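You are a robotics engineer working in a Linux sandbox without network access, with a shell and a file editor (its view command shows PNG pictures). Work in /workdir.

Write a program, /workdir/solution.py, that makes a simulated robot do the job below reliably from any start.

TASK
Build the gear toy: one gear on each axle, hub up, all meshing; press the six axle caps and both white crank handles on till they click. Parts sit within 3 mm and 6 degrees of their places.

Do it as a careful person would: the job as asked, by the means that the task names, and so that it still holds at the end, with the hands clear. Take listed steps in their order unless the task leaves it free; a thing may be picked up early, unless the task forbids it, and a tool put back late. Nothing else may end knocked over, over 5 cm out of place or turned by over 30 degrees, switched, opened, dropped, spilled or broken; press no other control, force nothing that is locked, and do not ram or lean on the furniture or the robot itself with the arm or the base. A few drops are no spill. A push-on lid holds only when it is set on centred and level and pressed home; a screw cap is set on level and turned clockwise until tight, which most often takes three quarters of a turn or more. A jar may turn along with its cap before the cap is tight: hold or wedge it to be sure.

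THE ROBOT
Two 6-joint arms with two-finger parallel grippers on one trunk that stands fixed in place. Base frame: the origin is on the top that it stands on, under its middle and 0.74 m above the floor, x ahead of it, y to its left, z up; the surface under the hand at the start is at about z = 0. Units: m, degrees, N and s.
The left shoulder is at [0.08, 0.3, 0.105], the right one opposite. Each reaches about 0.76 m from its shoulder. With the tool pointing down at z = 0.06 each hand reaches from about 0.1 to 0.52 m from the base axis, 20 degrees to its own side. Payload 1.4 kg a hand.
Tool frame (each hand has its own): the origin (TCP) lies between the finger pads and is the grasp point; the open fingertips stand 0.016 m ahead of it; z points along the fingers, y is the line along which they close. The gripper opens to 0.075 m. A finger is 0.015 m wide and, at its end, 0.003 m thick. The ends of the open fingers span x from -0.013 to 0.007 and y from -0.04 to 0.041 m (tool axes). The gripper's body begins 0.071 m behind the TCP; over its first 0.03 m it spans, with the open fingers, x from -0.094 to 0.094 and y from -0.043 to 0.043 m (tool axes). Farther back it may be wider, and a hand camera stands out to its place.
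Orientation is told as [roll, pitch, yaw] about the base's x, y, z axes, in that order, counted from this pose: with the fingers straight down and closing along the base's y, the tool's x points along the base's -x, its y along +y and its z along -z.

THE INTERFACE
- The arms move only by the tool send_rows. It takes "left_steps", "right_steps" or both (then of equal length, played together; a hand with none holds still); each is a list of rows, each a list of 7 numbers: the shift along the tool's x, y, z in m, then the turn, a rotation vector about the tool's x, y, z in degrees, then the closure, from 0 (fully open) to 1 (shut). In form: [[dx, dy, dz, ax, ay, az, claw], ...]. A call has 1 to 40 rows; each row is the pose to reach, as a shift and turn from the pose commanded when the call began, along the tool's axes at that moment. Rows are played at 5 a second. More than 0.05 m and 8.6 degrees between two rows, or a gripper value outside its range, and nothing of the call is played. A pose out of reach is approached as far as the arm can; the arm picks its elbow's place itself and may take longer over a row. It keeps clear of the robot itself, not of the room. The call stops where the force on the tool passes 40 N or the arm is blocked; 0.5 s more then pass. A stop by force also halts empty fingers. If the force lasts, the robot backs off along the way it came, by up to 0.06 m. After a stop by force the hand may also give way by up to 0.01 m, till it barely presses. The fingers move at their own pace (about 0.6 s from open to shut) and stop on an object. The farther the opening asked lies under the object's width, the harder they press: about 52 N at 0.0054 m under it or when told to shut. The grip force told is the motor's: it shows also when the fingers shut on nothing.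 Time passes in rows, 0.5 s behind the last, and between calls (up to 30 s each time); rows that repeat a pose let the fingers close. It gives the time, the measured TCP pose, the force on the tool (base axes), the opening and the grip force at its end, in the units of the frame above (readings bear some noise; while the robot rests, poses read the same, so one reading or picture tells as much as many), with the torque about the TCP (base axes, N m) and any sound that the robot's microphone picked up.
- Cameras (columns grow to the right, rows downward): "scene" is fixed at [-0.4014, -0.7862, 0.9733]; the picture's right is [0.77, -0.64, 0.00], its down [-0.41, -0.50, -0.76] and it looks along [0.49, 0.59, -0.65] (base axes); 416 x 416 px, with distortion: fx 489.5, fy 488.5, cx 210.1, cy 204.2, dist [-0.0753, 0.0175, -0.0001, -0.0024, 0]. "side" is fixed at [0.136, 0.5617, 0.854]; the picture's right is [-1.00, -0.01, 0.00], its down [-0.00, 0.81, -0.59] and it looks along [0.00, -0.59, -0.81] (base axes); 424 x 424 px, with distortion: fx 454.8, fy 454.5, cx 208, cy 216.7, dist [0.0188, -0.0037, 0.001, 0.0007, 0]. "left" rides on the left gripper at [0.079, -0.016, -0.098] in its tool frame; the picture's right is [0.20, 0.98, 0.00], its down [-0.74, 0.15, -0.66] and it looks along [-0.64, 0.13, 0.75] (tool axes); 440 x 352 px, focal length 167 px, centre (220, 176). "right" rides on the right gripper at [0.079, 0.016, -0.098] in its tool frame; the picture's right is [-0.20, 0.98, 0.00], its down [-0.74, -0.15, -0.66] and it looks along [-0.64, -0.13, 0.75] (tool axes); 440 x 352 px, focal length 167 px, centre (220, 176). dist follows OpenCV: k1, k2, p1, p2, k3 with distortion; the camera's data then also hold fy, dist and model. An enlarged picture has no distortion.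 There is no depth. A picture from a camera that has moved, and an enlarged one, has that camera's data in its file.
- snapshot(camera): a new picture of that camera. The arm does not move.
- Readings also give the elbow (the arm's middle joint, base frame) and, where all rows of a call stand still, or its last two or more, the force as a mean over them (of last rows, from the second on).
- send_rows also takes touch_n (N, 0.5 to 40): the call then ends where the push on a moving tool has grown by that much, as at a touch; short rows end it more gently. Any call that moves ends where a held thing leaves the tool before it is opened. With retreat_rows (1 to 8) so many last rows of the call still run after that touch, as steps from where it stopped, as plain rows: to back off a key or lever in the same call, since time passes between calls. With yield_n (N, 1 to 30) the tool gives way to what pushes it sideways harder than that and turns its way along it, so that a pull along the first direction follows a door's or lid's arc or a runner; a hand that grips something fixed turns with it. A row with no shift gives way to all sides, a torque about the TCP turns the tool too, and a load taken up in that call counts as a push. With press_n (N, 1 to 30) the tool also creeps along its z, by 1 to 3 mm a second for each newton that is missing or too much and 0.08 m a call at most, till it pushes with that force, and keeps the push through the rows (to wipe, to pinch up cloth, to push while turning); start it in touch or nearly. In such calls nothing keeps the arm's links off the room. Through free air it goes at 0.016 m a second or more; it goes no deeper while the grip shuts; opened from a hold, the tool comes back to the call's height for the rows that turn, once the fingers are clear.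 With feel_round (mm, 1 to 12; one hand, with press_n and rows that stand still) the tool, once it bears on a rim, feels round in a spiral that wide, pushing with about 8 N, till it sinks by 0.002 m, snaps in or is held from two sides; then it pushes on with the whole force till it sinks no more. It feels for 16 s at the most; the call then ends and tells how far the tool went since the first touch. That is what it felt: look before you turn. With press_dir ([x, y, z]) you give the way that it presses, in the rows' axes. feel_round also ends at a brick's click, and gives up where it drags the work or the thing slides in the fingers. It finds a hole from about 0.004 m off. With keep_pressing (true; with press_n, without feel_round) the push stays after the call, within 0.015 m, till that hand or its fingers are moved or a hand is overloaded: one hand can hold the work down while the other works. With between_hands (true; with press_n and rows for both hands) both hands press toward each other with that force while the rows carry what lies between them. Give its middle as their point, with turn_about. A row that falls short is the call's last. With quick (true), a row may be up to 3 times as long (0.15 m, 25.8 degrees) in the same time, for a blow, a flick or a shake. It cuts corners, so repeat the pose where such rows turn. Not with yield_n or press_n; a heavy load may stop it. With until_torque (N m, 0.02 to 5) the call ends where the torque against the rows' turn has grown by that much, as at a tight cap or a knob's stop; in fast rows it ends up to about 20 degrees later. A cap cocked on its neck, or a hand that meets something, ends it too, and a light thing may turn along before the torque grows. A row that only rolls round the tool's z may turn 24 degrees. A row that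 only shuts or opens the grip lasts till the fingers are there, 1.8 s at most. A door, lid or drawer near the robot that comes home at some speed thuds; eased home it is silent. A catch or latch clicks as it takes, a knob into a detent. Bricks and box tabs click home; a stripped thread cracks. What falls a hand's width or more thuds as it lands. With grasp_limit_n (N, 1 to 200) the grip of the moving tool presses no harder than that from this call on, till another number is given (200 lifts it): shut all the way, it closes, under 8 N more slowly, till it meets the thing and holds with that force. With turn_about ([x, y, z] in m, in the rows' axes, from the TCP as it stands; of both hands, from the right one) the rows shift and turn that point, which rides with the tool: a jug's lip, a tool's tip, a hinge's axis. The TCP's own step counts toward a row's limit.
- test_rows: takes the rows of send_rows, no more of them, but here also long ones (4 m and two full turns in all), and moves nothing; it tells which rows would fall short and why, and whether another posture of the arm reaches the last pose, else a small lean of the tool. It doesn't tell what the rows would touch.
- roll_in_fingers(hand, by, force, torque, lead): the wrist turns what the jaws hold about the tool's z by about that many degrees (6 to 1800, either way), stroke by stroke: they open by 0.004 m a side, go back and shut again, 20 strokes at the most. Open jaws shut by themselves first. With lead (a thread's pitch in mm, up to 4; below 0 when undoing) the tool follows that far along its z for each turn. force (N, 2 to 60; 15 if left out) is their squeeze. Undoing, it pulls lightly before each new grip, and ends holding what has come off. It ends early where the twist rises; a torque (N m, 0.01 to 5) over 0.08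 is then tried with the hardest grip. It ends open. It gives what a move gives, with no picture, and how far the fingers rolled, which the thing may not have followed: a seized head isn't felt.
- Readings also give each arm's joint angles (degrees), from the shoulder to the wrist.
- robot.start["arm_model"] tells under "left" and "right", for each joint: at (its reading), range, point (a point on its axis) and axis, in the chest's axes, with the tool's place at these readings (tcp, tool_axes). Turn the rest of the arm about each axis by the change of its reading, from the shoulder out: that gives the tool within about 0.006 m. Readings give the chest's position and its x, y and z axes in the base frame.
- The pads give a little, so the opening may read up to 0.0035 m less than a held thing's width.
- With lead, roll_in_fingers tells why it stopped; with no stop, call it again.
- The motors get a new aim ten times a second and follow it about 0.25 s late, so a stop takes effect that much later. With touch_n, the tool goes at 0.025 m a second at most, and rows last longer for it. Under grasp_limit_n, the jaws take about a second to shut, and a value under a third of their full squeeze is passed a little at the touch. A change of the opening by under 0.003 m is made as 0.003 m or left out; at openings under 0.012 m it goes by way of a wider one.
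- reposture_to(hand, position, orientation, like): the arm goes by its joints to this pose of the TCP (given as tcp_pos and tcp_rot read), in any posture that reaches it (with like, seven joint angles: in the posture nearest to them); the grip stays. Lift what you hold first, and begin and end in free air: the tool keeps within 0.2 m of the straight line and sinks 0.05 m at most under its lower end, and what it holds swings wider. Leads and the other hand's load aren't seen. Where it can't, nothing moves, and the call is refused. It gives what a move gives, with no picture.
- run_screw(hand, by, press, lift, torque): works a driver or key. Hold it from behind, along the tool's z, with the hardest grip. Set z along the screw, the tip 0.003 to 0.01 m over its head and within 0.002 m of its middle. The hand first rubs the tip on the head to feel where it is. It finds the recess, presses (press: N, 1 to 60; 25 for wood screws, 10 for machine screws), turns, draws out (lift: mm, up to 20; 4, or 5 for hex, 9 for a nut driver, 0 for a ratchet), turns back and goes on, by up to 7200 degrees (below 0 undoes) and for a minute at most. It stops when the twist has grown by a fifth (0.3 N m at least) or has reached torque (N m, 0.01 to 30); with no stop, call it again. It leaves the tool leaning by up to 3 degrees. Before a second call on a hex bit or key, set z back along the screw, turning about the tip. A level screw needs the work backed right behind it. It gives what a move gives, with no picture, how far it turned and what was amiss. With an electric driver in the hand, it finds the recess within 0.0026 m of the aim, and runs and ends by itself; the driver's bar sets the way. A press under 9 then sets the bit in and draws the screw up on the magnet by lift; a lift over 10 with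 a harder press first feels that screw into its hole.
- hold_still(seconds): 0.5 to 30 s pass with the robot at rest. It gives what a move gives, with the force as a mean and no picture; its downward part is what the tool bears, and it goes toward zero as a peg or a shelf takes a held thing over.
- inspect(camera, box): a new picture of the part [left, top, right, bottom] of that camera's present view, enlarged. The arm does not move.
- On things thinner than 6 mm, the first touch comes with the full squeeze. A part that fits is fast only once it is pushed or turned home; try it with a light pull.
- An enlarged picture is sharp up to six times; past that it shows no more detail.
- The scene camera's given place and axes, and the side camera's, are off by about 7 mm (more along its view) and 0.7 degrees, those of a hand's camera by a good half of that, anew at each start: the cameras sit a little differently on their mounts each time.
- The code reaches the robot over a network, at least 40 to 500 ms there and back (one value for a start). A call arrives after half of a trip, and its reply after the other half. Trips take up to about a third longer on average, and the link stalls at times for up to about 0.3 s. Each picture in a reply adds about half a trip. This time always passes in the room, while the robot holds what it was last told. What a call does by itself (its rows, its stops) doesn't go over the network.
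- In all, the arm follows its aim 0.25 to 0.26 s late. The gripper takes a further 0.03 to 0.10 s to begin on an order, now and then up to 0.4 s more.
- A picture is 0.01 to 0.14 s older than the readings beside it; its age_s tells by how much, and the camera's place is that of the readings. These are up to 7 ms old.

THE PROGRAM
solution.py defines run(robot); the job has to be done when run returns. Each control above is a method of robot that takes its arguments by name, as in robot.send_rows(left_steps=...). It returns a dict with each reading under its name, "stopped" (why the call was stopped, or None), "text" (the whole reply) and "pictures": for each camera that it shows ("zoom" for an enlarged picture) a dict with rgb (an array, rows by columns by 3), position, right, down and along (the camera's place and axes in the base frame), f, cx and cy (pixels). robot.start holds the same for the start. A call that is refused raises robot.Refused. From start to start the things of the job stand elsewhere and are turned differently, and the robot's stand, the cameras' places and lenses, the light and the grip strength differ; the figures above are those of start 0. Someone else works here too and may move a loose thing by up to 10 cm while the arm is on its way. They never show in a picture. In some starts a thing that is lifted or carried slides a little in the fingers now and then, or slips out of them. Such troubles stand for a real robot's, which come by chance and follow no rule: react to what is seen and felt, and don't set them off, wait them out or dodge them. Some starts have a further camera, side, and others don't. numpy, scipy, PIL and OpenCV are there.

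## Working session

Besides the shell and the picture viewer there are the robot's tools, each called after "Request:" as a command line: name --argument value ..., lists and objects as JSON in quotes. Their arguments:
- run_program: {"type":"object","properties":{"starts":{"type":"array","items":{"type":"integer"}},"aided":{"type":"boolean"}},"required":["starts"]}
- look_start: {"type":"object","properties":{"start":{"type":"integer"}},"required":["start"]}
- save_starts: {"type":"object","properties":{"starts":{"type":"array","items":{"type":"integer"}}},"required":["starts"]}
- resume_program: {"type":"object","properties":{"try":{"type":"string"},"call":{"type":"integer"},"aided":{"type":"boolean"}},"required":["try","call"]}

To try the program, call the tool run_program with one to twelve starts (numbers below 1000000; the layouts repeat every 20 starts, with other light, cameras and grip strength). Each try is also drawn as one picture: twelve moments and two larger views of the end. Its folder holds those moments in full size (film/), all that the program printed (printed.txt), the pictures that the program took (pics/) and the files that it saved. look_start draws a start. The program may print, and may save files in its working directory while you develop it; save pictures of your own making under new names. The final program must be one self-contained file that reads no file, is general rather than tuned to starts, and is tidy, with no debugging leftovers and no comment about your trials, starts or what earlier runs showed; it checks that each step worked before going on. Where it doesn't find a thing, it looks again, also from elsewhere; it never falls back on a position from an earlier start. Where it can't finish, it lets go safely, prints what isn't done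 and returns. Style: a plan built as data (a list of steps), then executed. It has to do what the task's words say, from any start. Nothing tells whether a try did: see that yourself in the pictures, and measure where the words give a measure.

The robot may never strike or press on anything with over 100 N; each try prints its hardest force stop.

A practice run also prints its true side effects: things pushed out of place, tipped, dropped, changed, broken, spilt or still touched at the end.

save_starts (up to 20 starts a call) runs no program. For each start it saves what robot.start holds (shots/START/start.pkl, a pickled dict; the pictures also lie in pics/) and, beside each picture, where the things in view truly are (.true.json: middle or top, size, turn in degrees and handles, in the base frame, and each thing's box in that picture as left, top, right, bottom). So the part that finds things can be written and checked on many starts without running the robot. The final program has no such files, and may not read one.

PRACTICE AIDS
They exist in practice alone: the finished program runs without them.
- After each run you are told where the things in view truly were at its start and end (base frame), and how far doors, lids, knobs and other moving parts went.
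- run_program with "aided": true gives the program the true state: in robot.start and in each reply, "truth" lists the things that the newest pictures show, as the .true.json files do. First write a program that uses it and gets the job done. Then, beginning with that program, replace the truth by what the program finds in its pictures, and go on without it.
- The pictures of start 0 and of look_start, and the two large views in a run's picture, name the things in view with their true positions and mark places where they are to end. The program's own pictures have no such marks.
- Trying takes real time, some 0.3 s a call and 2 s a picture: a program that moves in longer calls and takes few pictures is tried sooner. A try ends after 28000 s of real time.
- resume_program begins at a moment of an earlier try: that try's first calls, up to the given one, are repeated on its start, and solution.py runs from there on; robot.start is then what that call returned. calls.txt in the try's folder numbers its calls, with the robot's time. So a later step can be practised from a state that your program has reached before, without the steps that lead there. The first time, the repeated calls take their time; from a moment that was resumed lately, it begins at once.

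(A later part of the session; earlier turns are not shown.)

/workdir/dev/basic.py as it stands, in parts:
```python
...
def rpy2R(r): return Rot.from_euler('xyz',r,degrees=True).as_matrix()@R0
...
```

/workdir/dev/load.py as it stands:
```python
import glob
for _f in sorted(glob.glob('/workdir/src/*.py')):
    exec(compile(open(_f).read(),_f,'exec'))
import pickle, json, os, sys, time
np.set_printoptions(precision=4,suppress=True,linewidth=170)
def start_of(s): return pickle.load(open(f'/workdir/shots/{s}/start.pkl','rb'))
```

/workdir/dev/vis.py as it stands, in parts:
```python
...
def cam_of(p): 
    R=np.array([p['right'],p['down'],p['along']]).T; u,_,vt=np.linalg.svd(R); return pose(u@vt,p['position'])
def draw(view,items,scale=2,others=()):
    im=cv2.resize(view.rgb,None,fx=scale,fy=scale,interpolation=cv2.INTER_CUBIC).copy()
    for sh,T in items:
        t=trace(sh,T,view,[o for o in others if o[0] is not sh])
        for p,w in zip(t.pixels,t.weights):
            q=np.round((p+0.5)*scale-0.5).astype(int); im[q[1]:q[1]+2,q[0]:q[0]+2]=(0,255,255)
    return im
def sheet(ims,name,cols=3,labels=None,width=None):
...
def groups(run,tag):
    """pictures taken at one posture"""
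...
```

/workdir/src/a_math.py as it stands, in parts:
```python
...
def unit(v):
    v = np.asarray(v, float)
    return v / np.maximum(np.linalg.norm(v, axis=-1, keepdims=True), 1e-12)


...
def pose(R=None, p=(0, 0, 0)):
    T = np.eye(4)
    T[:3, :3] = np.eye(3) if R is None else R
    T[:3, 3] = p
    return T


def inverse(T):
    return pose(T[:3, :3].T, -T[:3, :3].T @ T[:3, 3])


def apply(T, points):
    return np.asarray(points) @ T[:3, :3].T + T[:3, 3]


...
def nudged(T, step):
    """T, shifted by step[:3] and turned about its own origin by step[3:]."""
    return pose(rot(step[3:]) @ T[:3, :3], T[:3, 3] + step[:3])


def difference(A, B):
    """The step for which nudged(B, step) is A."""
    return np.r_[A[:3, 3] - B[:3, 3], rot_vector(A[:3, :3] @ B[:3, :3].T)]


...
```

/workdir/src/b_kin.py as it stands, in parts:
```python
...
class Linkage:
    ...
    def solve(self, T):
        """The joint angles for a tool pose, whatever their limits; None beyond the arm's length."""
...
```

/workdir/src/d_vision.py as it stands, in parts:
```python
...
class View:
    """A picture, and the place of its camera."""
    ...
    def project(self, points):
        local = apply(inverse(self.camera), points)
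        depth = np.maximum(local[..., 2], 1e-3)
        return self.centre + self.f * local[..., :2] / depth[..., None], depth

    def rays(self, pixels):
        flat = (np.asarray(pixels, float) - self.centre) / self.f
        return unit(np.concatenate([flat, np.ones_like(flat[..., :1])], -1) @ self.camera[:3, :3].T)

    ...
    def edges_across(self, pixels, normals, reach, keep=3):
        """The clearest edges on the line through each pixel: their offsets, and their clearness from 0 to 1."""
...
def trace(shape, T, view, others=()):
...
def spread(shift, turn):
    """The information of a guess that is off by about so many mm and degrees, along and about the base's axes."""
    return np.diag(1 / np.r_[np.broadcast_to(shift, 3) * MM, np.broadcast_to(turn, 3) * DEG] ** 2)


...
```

View /workdir/view/a.png

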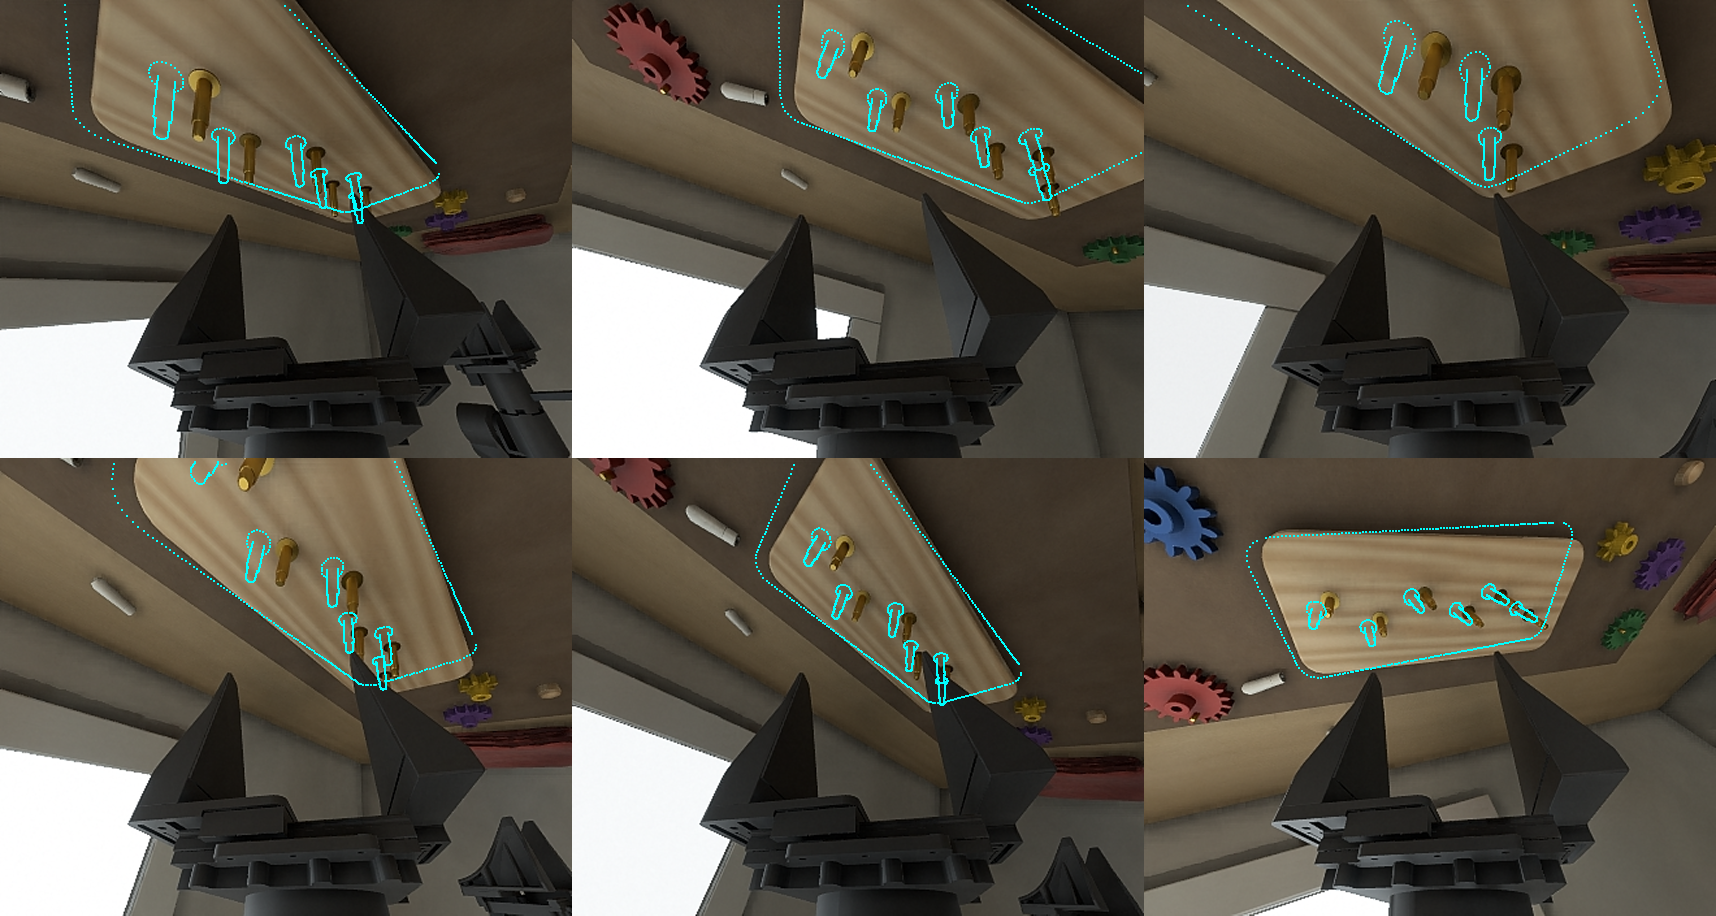

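```bash
cd /workdir/dev; cat > t4.py <<'EOF'
from vis import *
G=groups('005_start0','fing')
ims=[]
def grid(v,s,gam=0.6):
    im=(255*(cv2.resize(v.rgb,None,fx=s,fy=s,interpolation=cv2.INTER_CUBIC)/255.)**gam).astype('u1')
    for x in range(0,440,20):
        im[:8 if x%100 else 20,int((x+.5)*s)]=255
    for y in range(0,352,20):
        im[int((y+.5)*s),:8 if y%100 else 20]=255
    return im
sheet([grid(G[0]['views'][0],2),grid(G[2]['views'][0],2),grid(G[0]['views'][1],2),grid(G[2]['views'][1],2)],'a',2)
for g in G[:3]: print([(v.f,v.centre) for v in g['views']])
EOF
python3 t4.py
```

```text
[(166.9, array([219.5, 175.5])), (500.3, array([219.5, 208.5]))]
[(166.9, array([219.5, 175.5])), (500.3, array([219.5, 208.5]))]
[(166.9, array([219.5, 175.5])), (500.3, array([219.5, 208.5]))]
```

View /workdir/view/a.png

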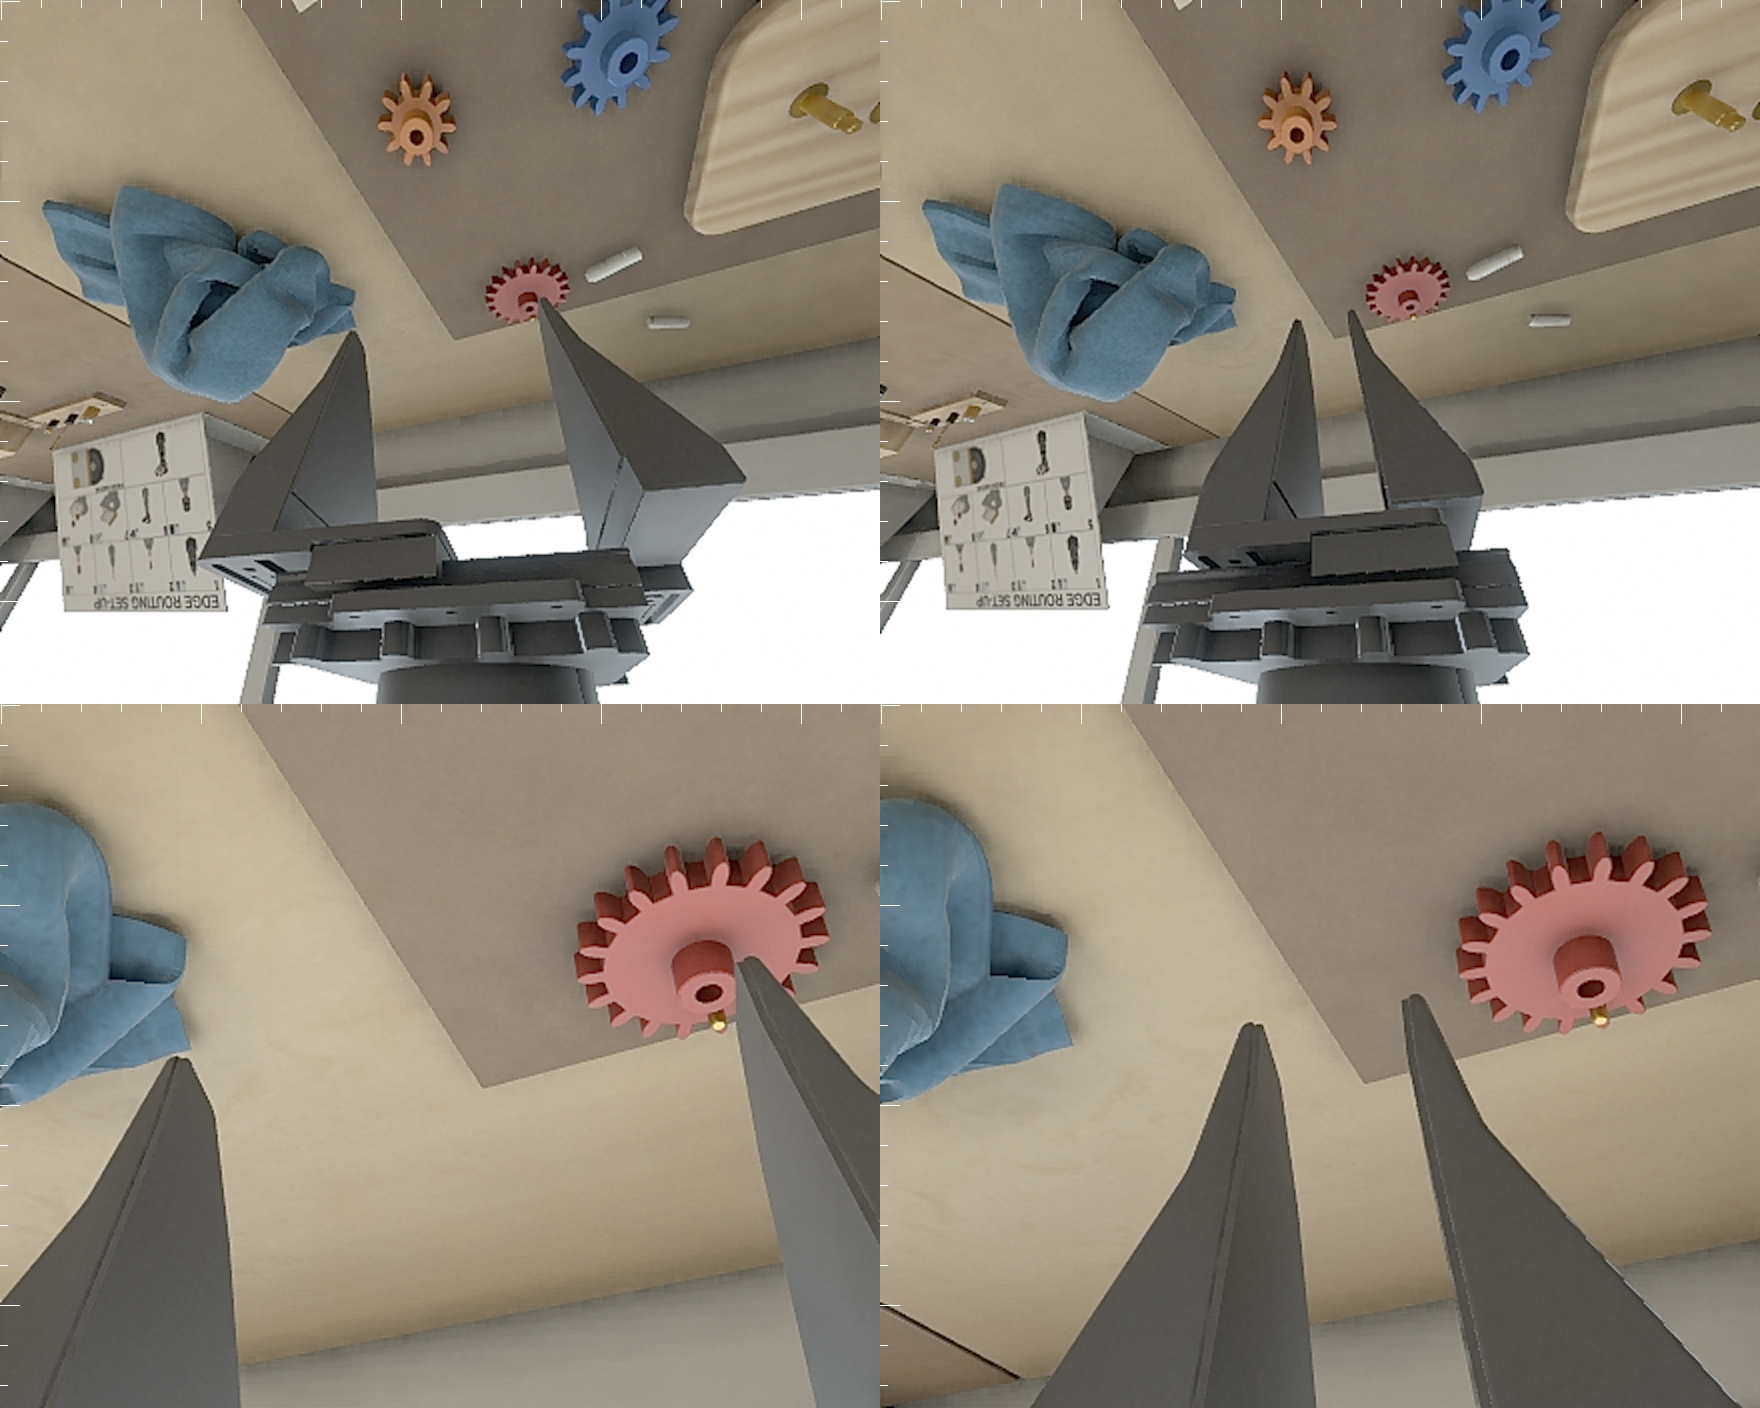

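```bash
cd /workdir/dev; cat > t5.py <<'EOF'
from vis import *
G=groups('005_start0','fing')
def toolview(g,i):
    s=g['state']; h=g['hand']; T=pose(rpy2R(s[h+'_tcp_rot']),s[h+'_tcp_pos']); v=g['views'][i]; v2=View(dict(rgb=v.rgb,f=v.f,cx=v.centre[0]+.5,cy=v.centre[1]+.5),inverse(T)@v.camera); return v2
V={('F',75):toolview(G[0],0),('Z',75):toolview(G[0],1),('F',19):toolview(G[2],0),('Z',19):toolview(G[2],1)}
def tri(obs,pad=False):
    A=[];b=[]
    for k,gap,side,x,y in obs:
        v=V[k,gap]; px=np.array([x%880,y%704])/2-0.5; r=v.rays(px); e=v.eye.copy()
        r=r*[1,side,1]; e=e*[1,side,1]-[0,gap/2000,0]
        P=np.eye(3)-np.outer(r,r); A.append(P); b.append(P@e)
    if pad: A.append(np.array([[0,1.,0]])); b.append([0])
    A=np.vstack(A); b=np.concatenate(b); x=np.linalg.lstsq(A,b,rcond=None)[0]; return np.round(x*1000,1),np.round(np.abs(A@x-b).max()*1000,2)
print('tip',tri([('Z',75,-1,178,1058),('Z',75,1,744,957),('Z',19,-1,1253,1024),('Z',19,1,1410,996)]))
print('tip far',tri([('Z',75,-1,187,1059),('Z',75,1,736,963),('Z',19,-1,1262,1025)]))
print('tip outer',tri([('Z',75,-1,170,1060),('Z',75,1,753,958),('Z',19,-1,1244,1025),('Z',19,1,1418,995)]))
print('far kink',tri([('Z',75,-1,214,1117),('Z',75,1,740,1025),('Z',19,-1,1280,1083)]))
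print('outer kink',tri([('Z',75,-1,93,1192),('Z',75,1,862,1085),('Z',19,-1,1192,1168),('Z',19,1,1483,1125)]))
print('outer 2',tri([('F',75,-1,248,455),('F',75,1,716,441),('F',19,-1,1212,462),('F',19,1,1468,462)]))
print('corner',tri([('F',75,1,746,479),('F',19,1,1483,495)]),tri([('F',75,-1,199,558),('F',19,-1,1184,552)]))
print('ridge end',tri([('F',75,1,637,492),('F',19,1,1393,500)]))
for o in [('Z',75,-1,42,1407),('Z',75,-1,150,1130),('F',75,1,637,492),('F',75,-1,272,530),('Z',75,-1,214,1117),('Z',75,-1,240,1407),('F',75,-1,377,517),('F',75,1,587,549),('F',75,1,600,549)]: print(o,tri([o],True))
EOF
python3 t5.py
```

```text
tip (array([-5.5,  3.8, 24.6]), np.float64(2.88))
tip far (array([-5.9,  2.5, 24.4]), np.float64(2.93))
tip outer (array([-5.4,  5.1, 24.3]), np.float64(2.77))
far kink (array([-18. ,   2.8,  25. ]), np.float64(3.27))
outer kink (array([-7.2, 11. , -3.3]), np.float64(3.14))
outer 2 (array([ -5.5,  27.8, -46. ]), np.float64(7.01))
corner (array([  2.7,  27.3, -64.5]), np.float64(0.23)) (array([ -0.2,  22.1, -69.9]), np.float64(0.27))
ridge end (array([ -3.6,   8.5, -61.6]), np.float64(0.34))
('Z', 75, -1, 42, 1407) (array([  3.6,  -0. , -43.6]), np.float64(0.0))
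('Z', 75, -1, 150, 1130) (array([ 0.9, -0. , -0.4]), np.float64(0.0))
('F', 75, 1, 637, 492) (array([ 20. ,  -0. , -72.5]), np.float64(0.0))
('F', 75, -1, 272, 530) (array([  6. ,   0. , -67.1]), np.float64(0.0))
('Z', 75, -1, 214, 1117) (array([-13.8,   0. ,  18.9]), np.float64(0.0))
('Z', 75, -1, 240, 1407) (array([-41.2,   0. , -15.1]), np.float64(0.0))
('F', 75, -1, 377, 517) (array([-56.5,   0. , -38.6]), np.float64(0.0))
('F', 75, 1, 587, 549) (array([-37.3,  -0. , -62.2]), np.float64(0.0))
('F', 75, 1, 600, 549) (array([-20.2,   0. , -67.8]), np.float64(0.0))
```

```bash
cd /workdir/dev; cat > ba.py <<'EOF'
from vis import *
def adjust(make,theta,groups,rounds,sig=3.0,fixed=(),verbose=True):
    """groups: dicts with views, T, anchor, doubt, key; make(theta,key)->Shape"""
    names=[k for k in theta if k not in fixed]; th0=dict(theta)
    for reach in rounds:
        cache={}
        def sh(key,n=None):
            if (key,n) not in cache:
                t=dict(theta)
                if n: t[n]+=0.002
                cache[key,n]=make(t,key)
            return cache[key,n]
        H=np.eye(len(names))/sig**2; g=np.array([(th0[n]-theta[n])/sig**2 for n in names]); back=[]; res=[]
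        for G in groups:
            key=G.get('key'); S=sh(key)
            F=fit(S,G['T'],G['views'],G['doubt'],(reach,),anchor=G['anchor'],others=G.get('others',())); G['T']=T=F.pose; G['fit']=F
            if F.share<G.get('min',0.25): continue
            Js=[];Ks=[];rs=[];ws=[]
            for v in G['views']:
                t=trace(S,T,v,G.get('others',()))
                if not len(t.index): continue
                off,cl=v.edges_across(t.pixels,t.normals,reach); tr=cl*np.exp(-.5*(off/(reach*.45))**2); p=np.arange(len(off)),tr.argmax(1)
                W=apply(T,t.points); px,dp=v.project(W)
                gr=np.c_[v.f*t.normals,-((px-v.centre)*t.normals).sum(1)]@v.camera[:3,:3].T/dp[:,None]
                eye=apply(inverse(T),v.eye); K=[]
                for n in names:
                    P=sh(key,n).contours(eye)[0]
                    K.append((((P[t.index]-t.points)@T[:3,:3].T)*gr).sum(1)/0.002 if len(P)==len(S.contours(eye)[0]) else np.zeros(len(gr)))
                Js.append(np.c_[gr,np.cross(W-T[:3,3],gr)]); Ks.append(np.array(K).T); rs.append(off[p]); ws.append(tr[p]*t.weights)
            J,K,r,w=np.vstack(Js),np.vstack(Ks),np.concatenate(rs),np.concatenate(ws)
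            A=J.T@(J*w[:,None])+G['doubt']; B=J.T@(K*w[:,None]); a=J.T@(w*r)+G['doubt']@difference(G['anchor'],T)
            Ai=np.linalg.inv(A); H+=K.T@(K*w[:,None])-B.T@Ai@B; g+=K.T@(w*r)-B.T@Ai@a; back.append((G,Ai,B,a)); res.append(np.sqrt((w*r*r).sum()/w.sum()))
        d=np.linalg.solve(H,g)
        for n,x in zip(names,d): theta[n]+=x
        for G,Ai,B,a in back: G['T']=nudged(G['T'],Ai@(a-B@d))
        if verbose: print('reach',reach,'used',len(back),'of',len(groups),'rms %.3f'%np.mean(res),'share %.2f'%np.mean([G['fit'].share for G in groups]),'step %.3f'%np.abs(d).max(),flush=True)
    print({k:round(float(v),2) for k,v in theta.items()})
    return theta,dict(zip(names,np.sqrt(np.diag(np.linalg.inv(H)))))
EOF
cat > t6.py <<'EOF'
from ba import *
def wires(s,pts,w,step=1.5):
    pts=np.array(pts,float)
    for a,b in zip(pts,pts[1:]):
        n=w
        for k in range(n):
            p=(a+(b-a)*(k+.5)/n)*MM
            s.rims=np.vstack([s.rims,np.r_[p,unit(b-a),0,0,-1,0,0,-1,np.linalg.norm(b-a)/n*MM,1,1]])
class Wire(Shape):
    def contours(s,eye): return s.rims[:,:3],s.rims[:,3:6],s.rims[:,12],s.rims[:,13]
def make(t,key):
    gap,hand=key; s=Wire()
    for side in (-1,1):
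        m=lambda P:[(x,side*(gap/2+y),z) for x,y,z in P]
        wires(s,m([(t['tx'],0,t['tz']),(t['tx'],t['ty'],t['tz'])]),3)
        wires(s,m([(t['tx'],t['ty'],t['tz']),(t['o1x'],t['o1y'],t['o1z']),(t['o2x'],t['o2y'],t['o2z'])]),16)
        if gap/2-side*(16 if hand=='right' else -16)>8:
            wires(s,m([(t['tx'],0,t['tz']),(t['f1x'],0,t['f1z'])]),8); wires(s,m([(t['f1x'],0,t['f1z']),(t['f2x'],0,-30)]),24)
    return s
th=dict(tx=-1,ty=2.5,tz=17,o1x=-3,o1y=7.5,o1z=-8,o2x=0,o2y=24,o2z=-50,f1x=-12,f1z=16,f2x=-40)
Gs=[]
for run in ('005_start0','005_start15','005_start3'):
  G=groups(run,'fing')
  for h in HANDS:
    vs=[]
    for g in G:
        if g['hand']!=h or g['state'][h+'_finger_gap']<0.01: continue
        s=g['state']; T=pose(rpy2R(s[h+'_tcp_rot']),s[h+'_tcp_pos'])
        for v in g['views']: v.camera=inverse(T)@v.camera; v.gap=round(s[h+'_finger_gap']*1000)
        vs+=g['views']
    Gs.append((h,vs))
# one pose for all gaps of a hand: a shape that picks its gap from the view
import ba
class ByView(Shape):
    def __init__(s,t,h): s.m={g:make(t,(g,h)) for g in (75,38,19)}; s.solids=np.zeros((0,5))
    def contours(s,eye): return s.m[CUR[0]].contours(eye)
CUR=[75]
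_tr=trace
def tr2(S,T,v,o=()):
    CUR[0]=min((75,38,19),key=lambda g:abs(g-getattr(v,'gap',75))); return _tr(S,T,v,o)
import load,vis
load.trace=ba.trace=vis.trace=tr2
gr=[dict(views=vs,T=np.eye(4),anchor=np.eye(4),doubt=spread(3,0.4),key=h) for h,vs in Gs]
for s in range(20):
    d=start_of(s)
    for h in HANDS:
        T=pose(rpy2R(d[h+'_tcp_rot']),d[h+'_tcp_pos']); p=d['pictures'][h]
        gr.append(dict(views=[View(p,inverse(T)@cam_of(p))],T=np.eye(4),anchor=np.eye(4),doubt=spread(3,0.4),key=h))
for g in gr: g['T']=fit(ByView(th,g['key']),g['T'],[v for v in g['views'] if v.f<200],g['doubt'],(14,10,7)).pose
th,sd=adjust(ByView,th,gr,(10,8,6,6,4,4,3,3,2,2),sig=5)
print({k:round(float(v),2) for k,v in sd.items()})
D=np.array([difference(g['T'],np.eye(4)) for g in gr])/np.r_[[MM]*3,[DEG]*3]; print(D[:6]); print(D[6:].mean(0),D[6:].std(0)); print(np.round([g['fit'].share for g in gr],2))
sheet([draw(gr[i]['views'][j],[(ByView(th,gr[i]['key']),gr[i]['T'])],1.3) for i,j in ((0,0),(0,1),(0,5),(1,1),(3,3),(10,0))],'a')
EOF
python3 t6.py
```

```text
reach 10 used 46 of 46 rms 1.043 share 0.84 step 8.188
reach 8 used 46 of 46 rms 0.458 share 0.89 step 0.848
reach 6 used 46 of 46 rms 0.385 share 0.89 step 0.077
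reach 6 used 46 of 46 rms 0.384 share 0.89 step 0.020
reach 4 used 46 of 46 rms 0.330 share 0.87 step 0.071
reach 4 used 46 of 46 rms 0.331 share 0.87 step 0.023
reach 3 used 46 of 46 rms 0.303 share 0.86 step 0.104
reach 3 used 46 of 46 rms 0.305 share 0.86 step 0.050
reach 2 used 46 of 46 rms 0.268 share 0.82 step 0.178
reach 2 used 46 of 46 rms 0.269 share 0.82 step 0.076
{'tx': 5.22, 'ty': 2.83, 'tz': 14.23, 'o1x': 5.58, 'o1y': 7.55, 'o1z': -13.13, 'o2x': 5.75, 'o2y': 23.04, 'o2z': -50.37, 'f1x': -7.1, 'f1z': 13.96, 'f2x': -39.11}
{'tx': 0.44, 'ty': 0.03, 'tz': 0.45, 'o1x': 0.44, 'o1y': 0.05, 'o1z': 0.46, 'o2x': 0.45, 'o2y': 1.93, 'o2z': 4.62, 'f1x': 0.45, 'f1z': 0.45, 'f2x': 0.55}
[[-1.7997 -4.9606  1.0395  0.1518  0.0435  0.3283]
 [-3.0536  2.8828 -1.0852 -0.2015  0.4892 -0.3519]
 [ 0.5979  2.4185  1.0847  0.1979 -0.4709  0.2728]
 [-3.1606  0.6967  2.5703  0.043   0.3449  0.5669]
 [-3.1581  3.3297  3.5623  0.1825 -0.017  -0.0139]
 [ 6.3072 -1.3171 -4.4776 -0.2796  0.4124 -0.4534]]
[ 0.3465 -0.1102 -0.1642  0.0409 -0.0208 -0.0157] [3.8707 2.5279 3.729  0.1923 0.1228 0.1786]
[0.74 0.75 0.63 0.75 0.72 0.63 0.9  0.92 0.89 0.87 0.83 0.92 0.81 0.87 0.81 0.88 0.84 0.87 0.88 0.81 0.86 0.85 0.91 0.86 0.86 0.89 0.88 0.89 0.81 0.9  0.89 0.87 0.78
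 0.78 0.4  0.88 0.74 0.92 0.73 0.92 0.74 0.87 0.62 0.91 0.87 0.91]
```

View /workdir/view/a.png

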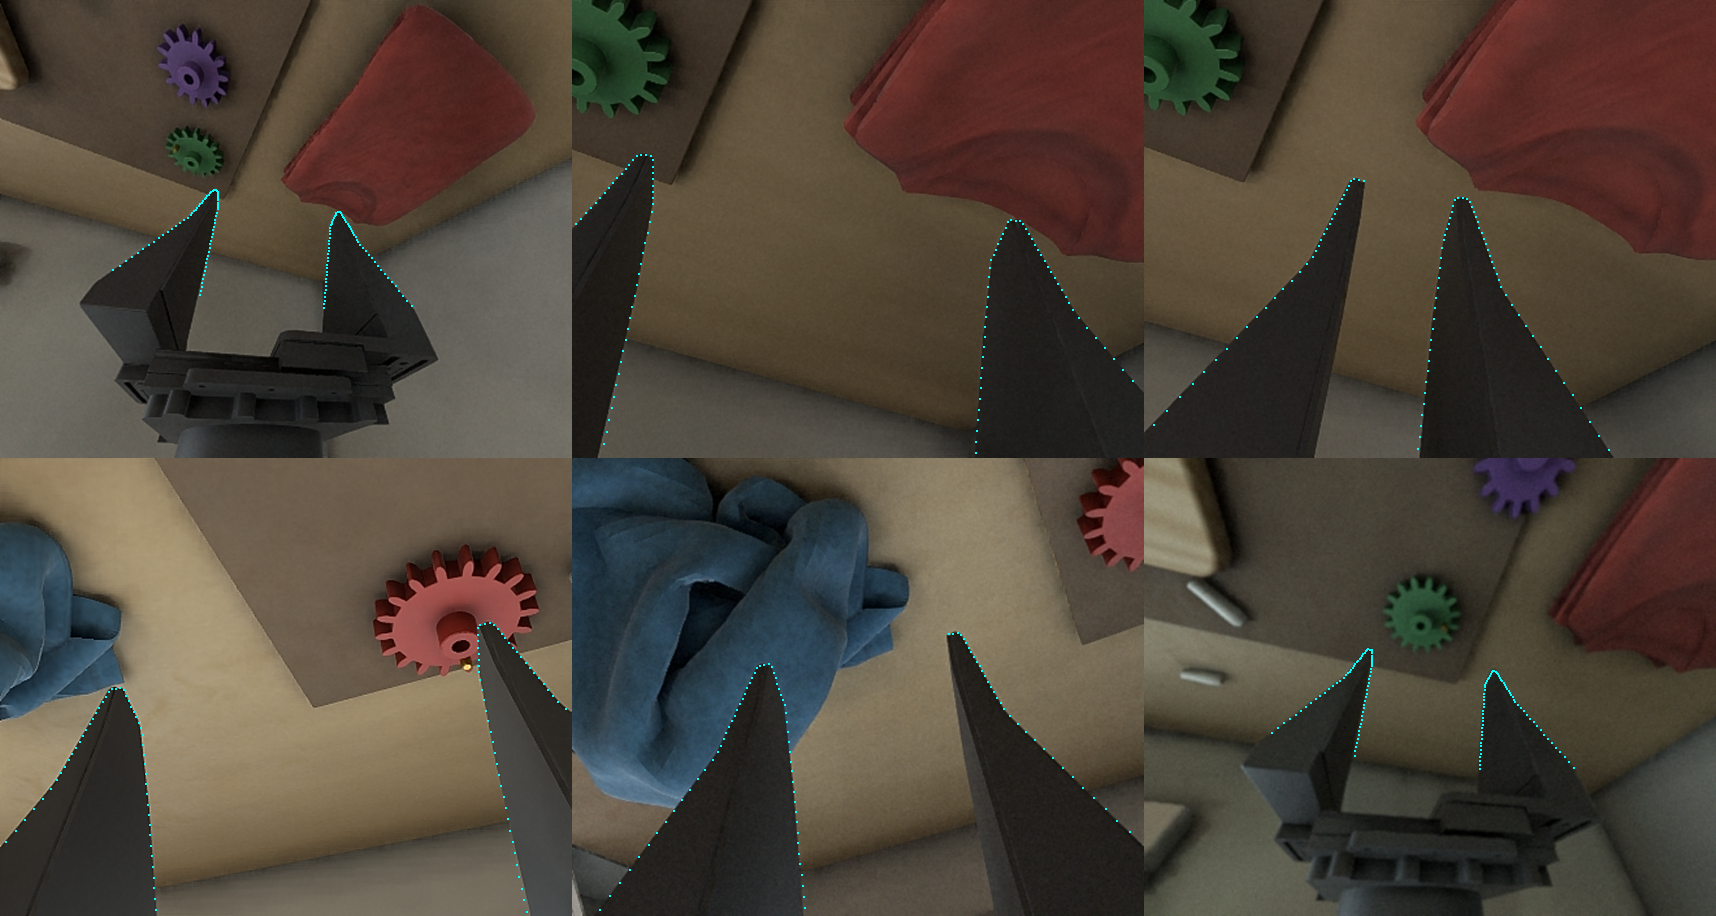

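```bash
cd /workdir; ls; ls src dev runs; wc -l src/*.py dev/*.py; cat src/a_math.py src/b_kin.py
```

```text
dev
pics
runs
shots
solution.py
src
start0
view
dev:
__pycache__
ba.py
basic.py
kin0.py
load.py
rec.py
t1.py
t2.py
t3.py
t4.py
t5.py
t6.py
t_kin.py
vis.py

runs:
002_start4
003_start0
004_start0
004_start1
004_start7
004_start9
005_start0
005_start15
005_start3

src:
a_math.py
b_kin.py
c_shapes.py
d_vision.py
   85 src/a_math.py
   70 src/b_kin.py
   98 src/c_shapes.py
  146 src/d_vision.py
   38 dev/ba.py
   34 dev/basic.py
   15 dev/kin0.py
    6 dev/load.py
   51 dev/rec.py
   18 dev/t1.py
   19 dev/t2.py
   15 dev/t3.py
   12 dev/t4.py
   22 dev/t5.py
   53 dev/t6.py
   31 dev/t_kin.py
   30 dev/vis.py
  743 total
"""Builds the gear toy: six gears on their axles, then the axle caps, then the crank handles."""
import itertools
from dataclasses import dataclass, field

import cv2
import numpy as np

MM = 1e-3
DEG = np.pi / 180
X, Y, Z = np.eye(3)
HANDS = ("left", "right")
TOOL_DOWN = np.diag([-1.0, 1.0, -1.0])


# ---------------------------------------------------------------- rigid motions

def unit(v):
    v = np.asarray(v, float)
    return v / np.maximum(np.linalg.norm(v, axis=-1, keepdims=True), 1e-12)


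def rot(vector):
    return cv2.Rodrigues(np.asarray(vector, float).reshape(3, 1))[0]


def rot_vector(R):
    return cv2.Rodrigues(np.ascontiguousarray(R))[0].ravel()


def rot_between(a, b):
    """The smallest rotation that takes the unit vector a to the unit vector b."""
    axis = np.cross(a, b)
    if np.linalg.norm(axis) < 1e-9:
        return np.eye(3) if a @ b > 0 else rot(np.pi * unit(np.cross(a, X if abs(a[0]) < 0.9 else Y)))
    return rot(unit(axis) * angle_between(a, b))


def angle_between(a, b):
    return np.arctan2(np.linalg.norm(np.cross(a, b)), np.dot(a, b))


def pose(R=None, p=(0, 0, 0)):
    T = np.eye(4)
    T[:3, :3] = np.eye(3) if R is None else R
    T[:3, 3] = p
    return T


def inverse(T):
    return pose(T[:3, :3].T, -T[:3, :3].T @ T[:3, 3])


def apply(T, points):
    return np.asarray(points) @ T[:3, :3].T + T[:3, 3]


def shifted(T, shift):
    return pose(T[:3, :3], T[:3, 3] + shift)


def turned(T, R, about):
    """T, turned by R about a point."""
    return pose(R @ T[:3, :3], about + R @ (T[:3, 3] - about))


def nudged(T, step):
    """T, shifted by step[:3] and turned about its own origin by step[3:]."""
    return pose(rot(step[3:]) @ T[:3, :3], T[:3, 3] + step[:3])


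def difference(A, B):
    """The step for which nudged(B, step) is A."""
    return np.r_[A[:3, 3] - B[:3, 3], rot_vector(A[:3, :3] @ B[:3, :3].T)]


def wrapped(angle, period=2 * np.pi):
    return (angle + period / 2) % period - period / 2


def heading(v):
    return np.arctan2(v[1], v[0])


def level(angle):
    return np.stack([np.cos(angle), np.sin(angle), np.zeros_like(angle)], -1)


# ---------------------------------------------------------------- arm kinematics

class Linkage:
    """One arm's geometry. All joint angles are zero with the upper arm upright and the tool down."""

    MOVING = (0, 1, 3, 4, 5, 6)
    ZERO = np.array([0, 0, 90, 90, 90, 0]) * DEG
    AXES = np.array([Z, Y, Y, Y, X, Z])

    def __init__(self, model, chest):
        def listed(key):
            return np.array([model[key][i] for i in self.MOVING], float)

        points, axes = listed("point") + chest, unit(listed("axis"))
        tcp = np.array(model["tcp"]) + chest
        for i, angle in enumerate(self.ZERO - listed("at") * DEG):
            R = rot(axes[i] * angle)
            points[i + 1:] = points[i] + (points[i + 1:] - points[i]) @ R.T
            axes[i + 1:] = axes[i + 1:] @ R.T
            tcp = points[i] + R @ (tcp - points[i])
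        self.signs = np.sign((axes * self.AXES).sum(1))
        self.limits = np.sort((listed("range") * DEG - self.ZERO[:, None]) * self.signs[:, None], axis=1)
        wrist = np.array([points[5, 0], points[0, 1], points[4, 2]])
        points[4] = points[5] = wrist
        self.foot = points[0]
        self.links = np.diff(np.vstack([points, tcp]), axis=0) * [1, 0, 1]

    def frames(self, q):
        """The joints' places and axes, and the tool's pose."""
        R, p, places, axes = np.eye(3), self.foot, [], []
        for angle, axis, link in zip(q, self.AXES, self.links):
            places.append(p)
            axes.append(R @ axis)
            R = R @ rot(axis * angle)
            p = p + R @ link
        return np.array(places), np.array(axes), pose(R @ TOOL_DOWN, p)

    def forward(self, q):
        return self.frames(q)[2]

    def jacobian(self, q, point=None):
        places, axes, T = self.frames(q)
        point = T[:3, 3] if point is None else point
        return np.hstack([np.cross(axes, point - places), axes]).T

    def solve(self, T):
        """The joint angles for a tool pose, whatever their limits; None beyond the arm's length."""
        R = T[:3, :3] @ TOOL_DOWN
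        wrist = T[:3, 3] - R @ self.links[5] - self.foot
        swing = heading(wrist)
        M = rot(-Z * swing) @ R
        pitch = np.arctan2(M[0, 2], M[2, 2])
        lean, roll = -np.arcsin(np.clip(M[1, 2], -1, 1)), np.arctan2(M[1, 0], M[1, 1])
        target = np.array([np.hypot(*wrist[:2]), 0, wrist[2]]) - self.links[0] - rot(Y * pitch) @ self.links[3]
        upper, fore, reach = (np.hypot(v[0], v[2]) for v in (self.links[1], self.links[2], target))
        if not abs(upper - fore) < reach < upper + fore:
            return None
        bend = np.arccos((reach ** 2 - upper ** 2 - fore ** 2) / (2 * upper * fore))
        upper_zero, fore_zero, aim = (np.arctan2(v[0], v[2]) for v in (self.links[1], self.links[2], target))
        shoulder = aim - np.arctan2(fore * np.sin(bend), upper + fore * np.cos(bend)) - upper_zero
        elbow = bend - (fore_zero - upper_zero)
        return np.array([swing, shoulder, elbow, pitch - shoulder - elbow, lean, roll])

    def margin(self, q):
        """How far the joints are from their nearest limit."""
        if q is None:
            return -np.pi
        return min((q - self.limits[:, 0]).min(), (self.limits[:, 1] - q).min())
```

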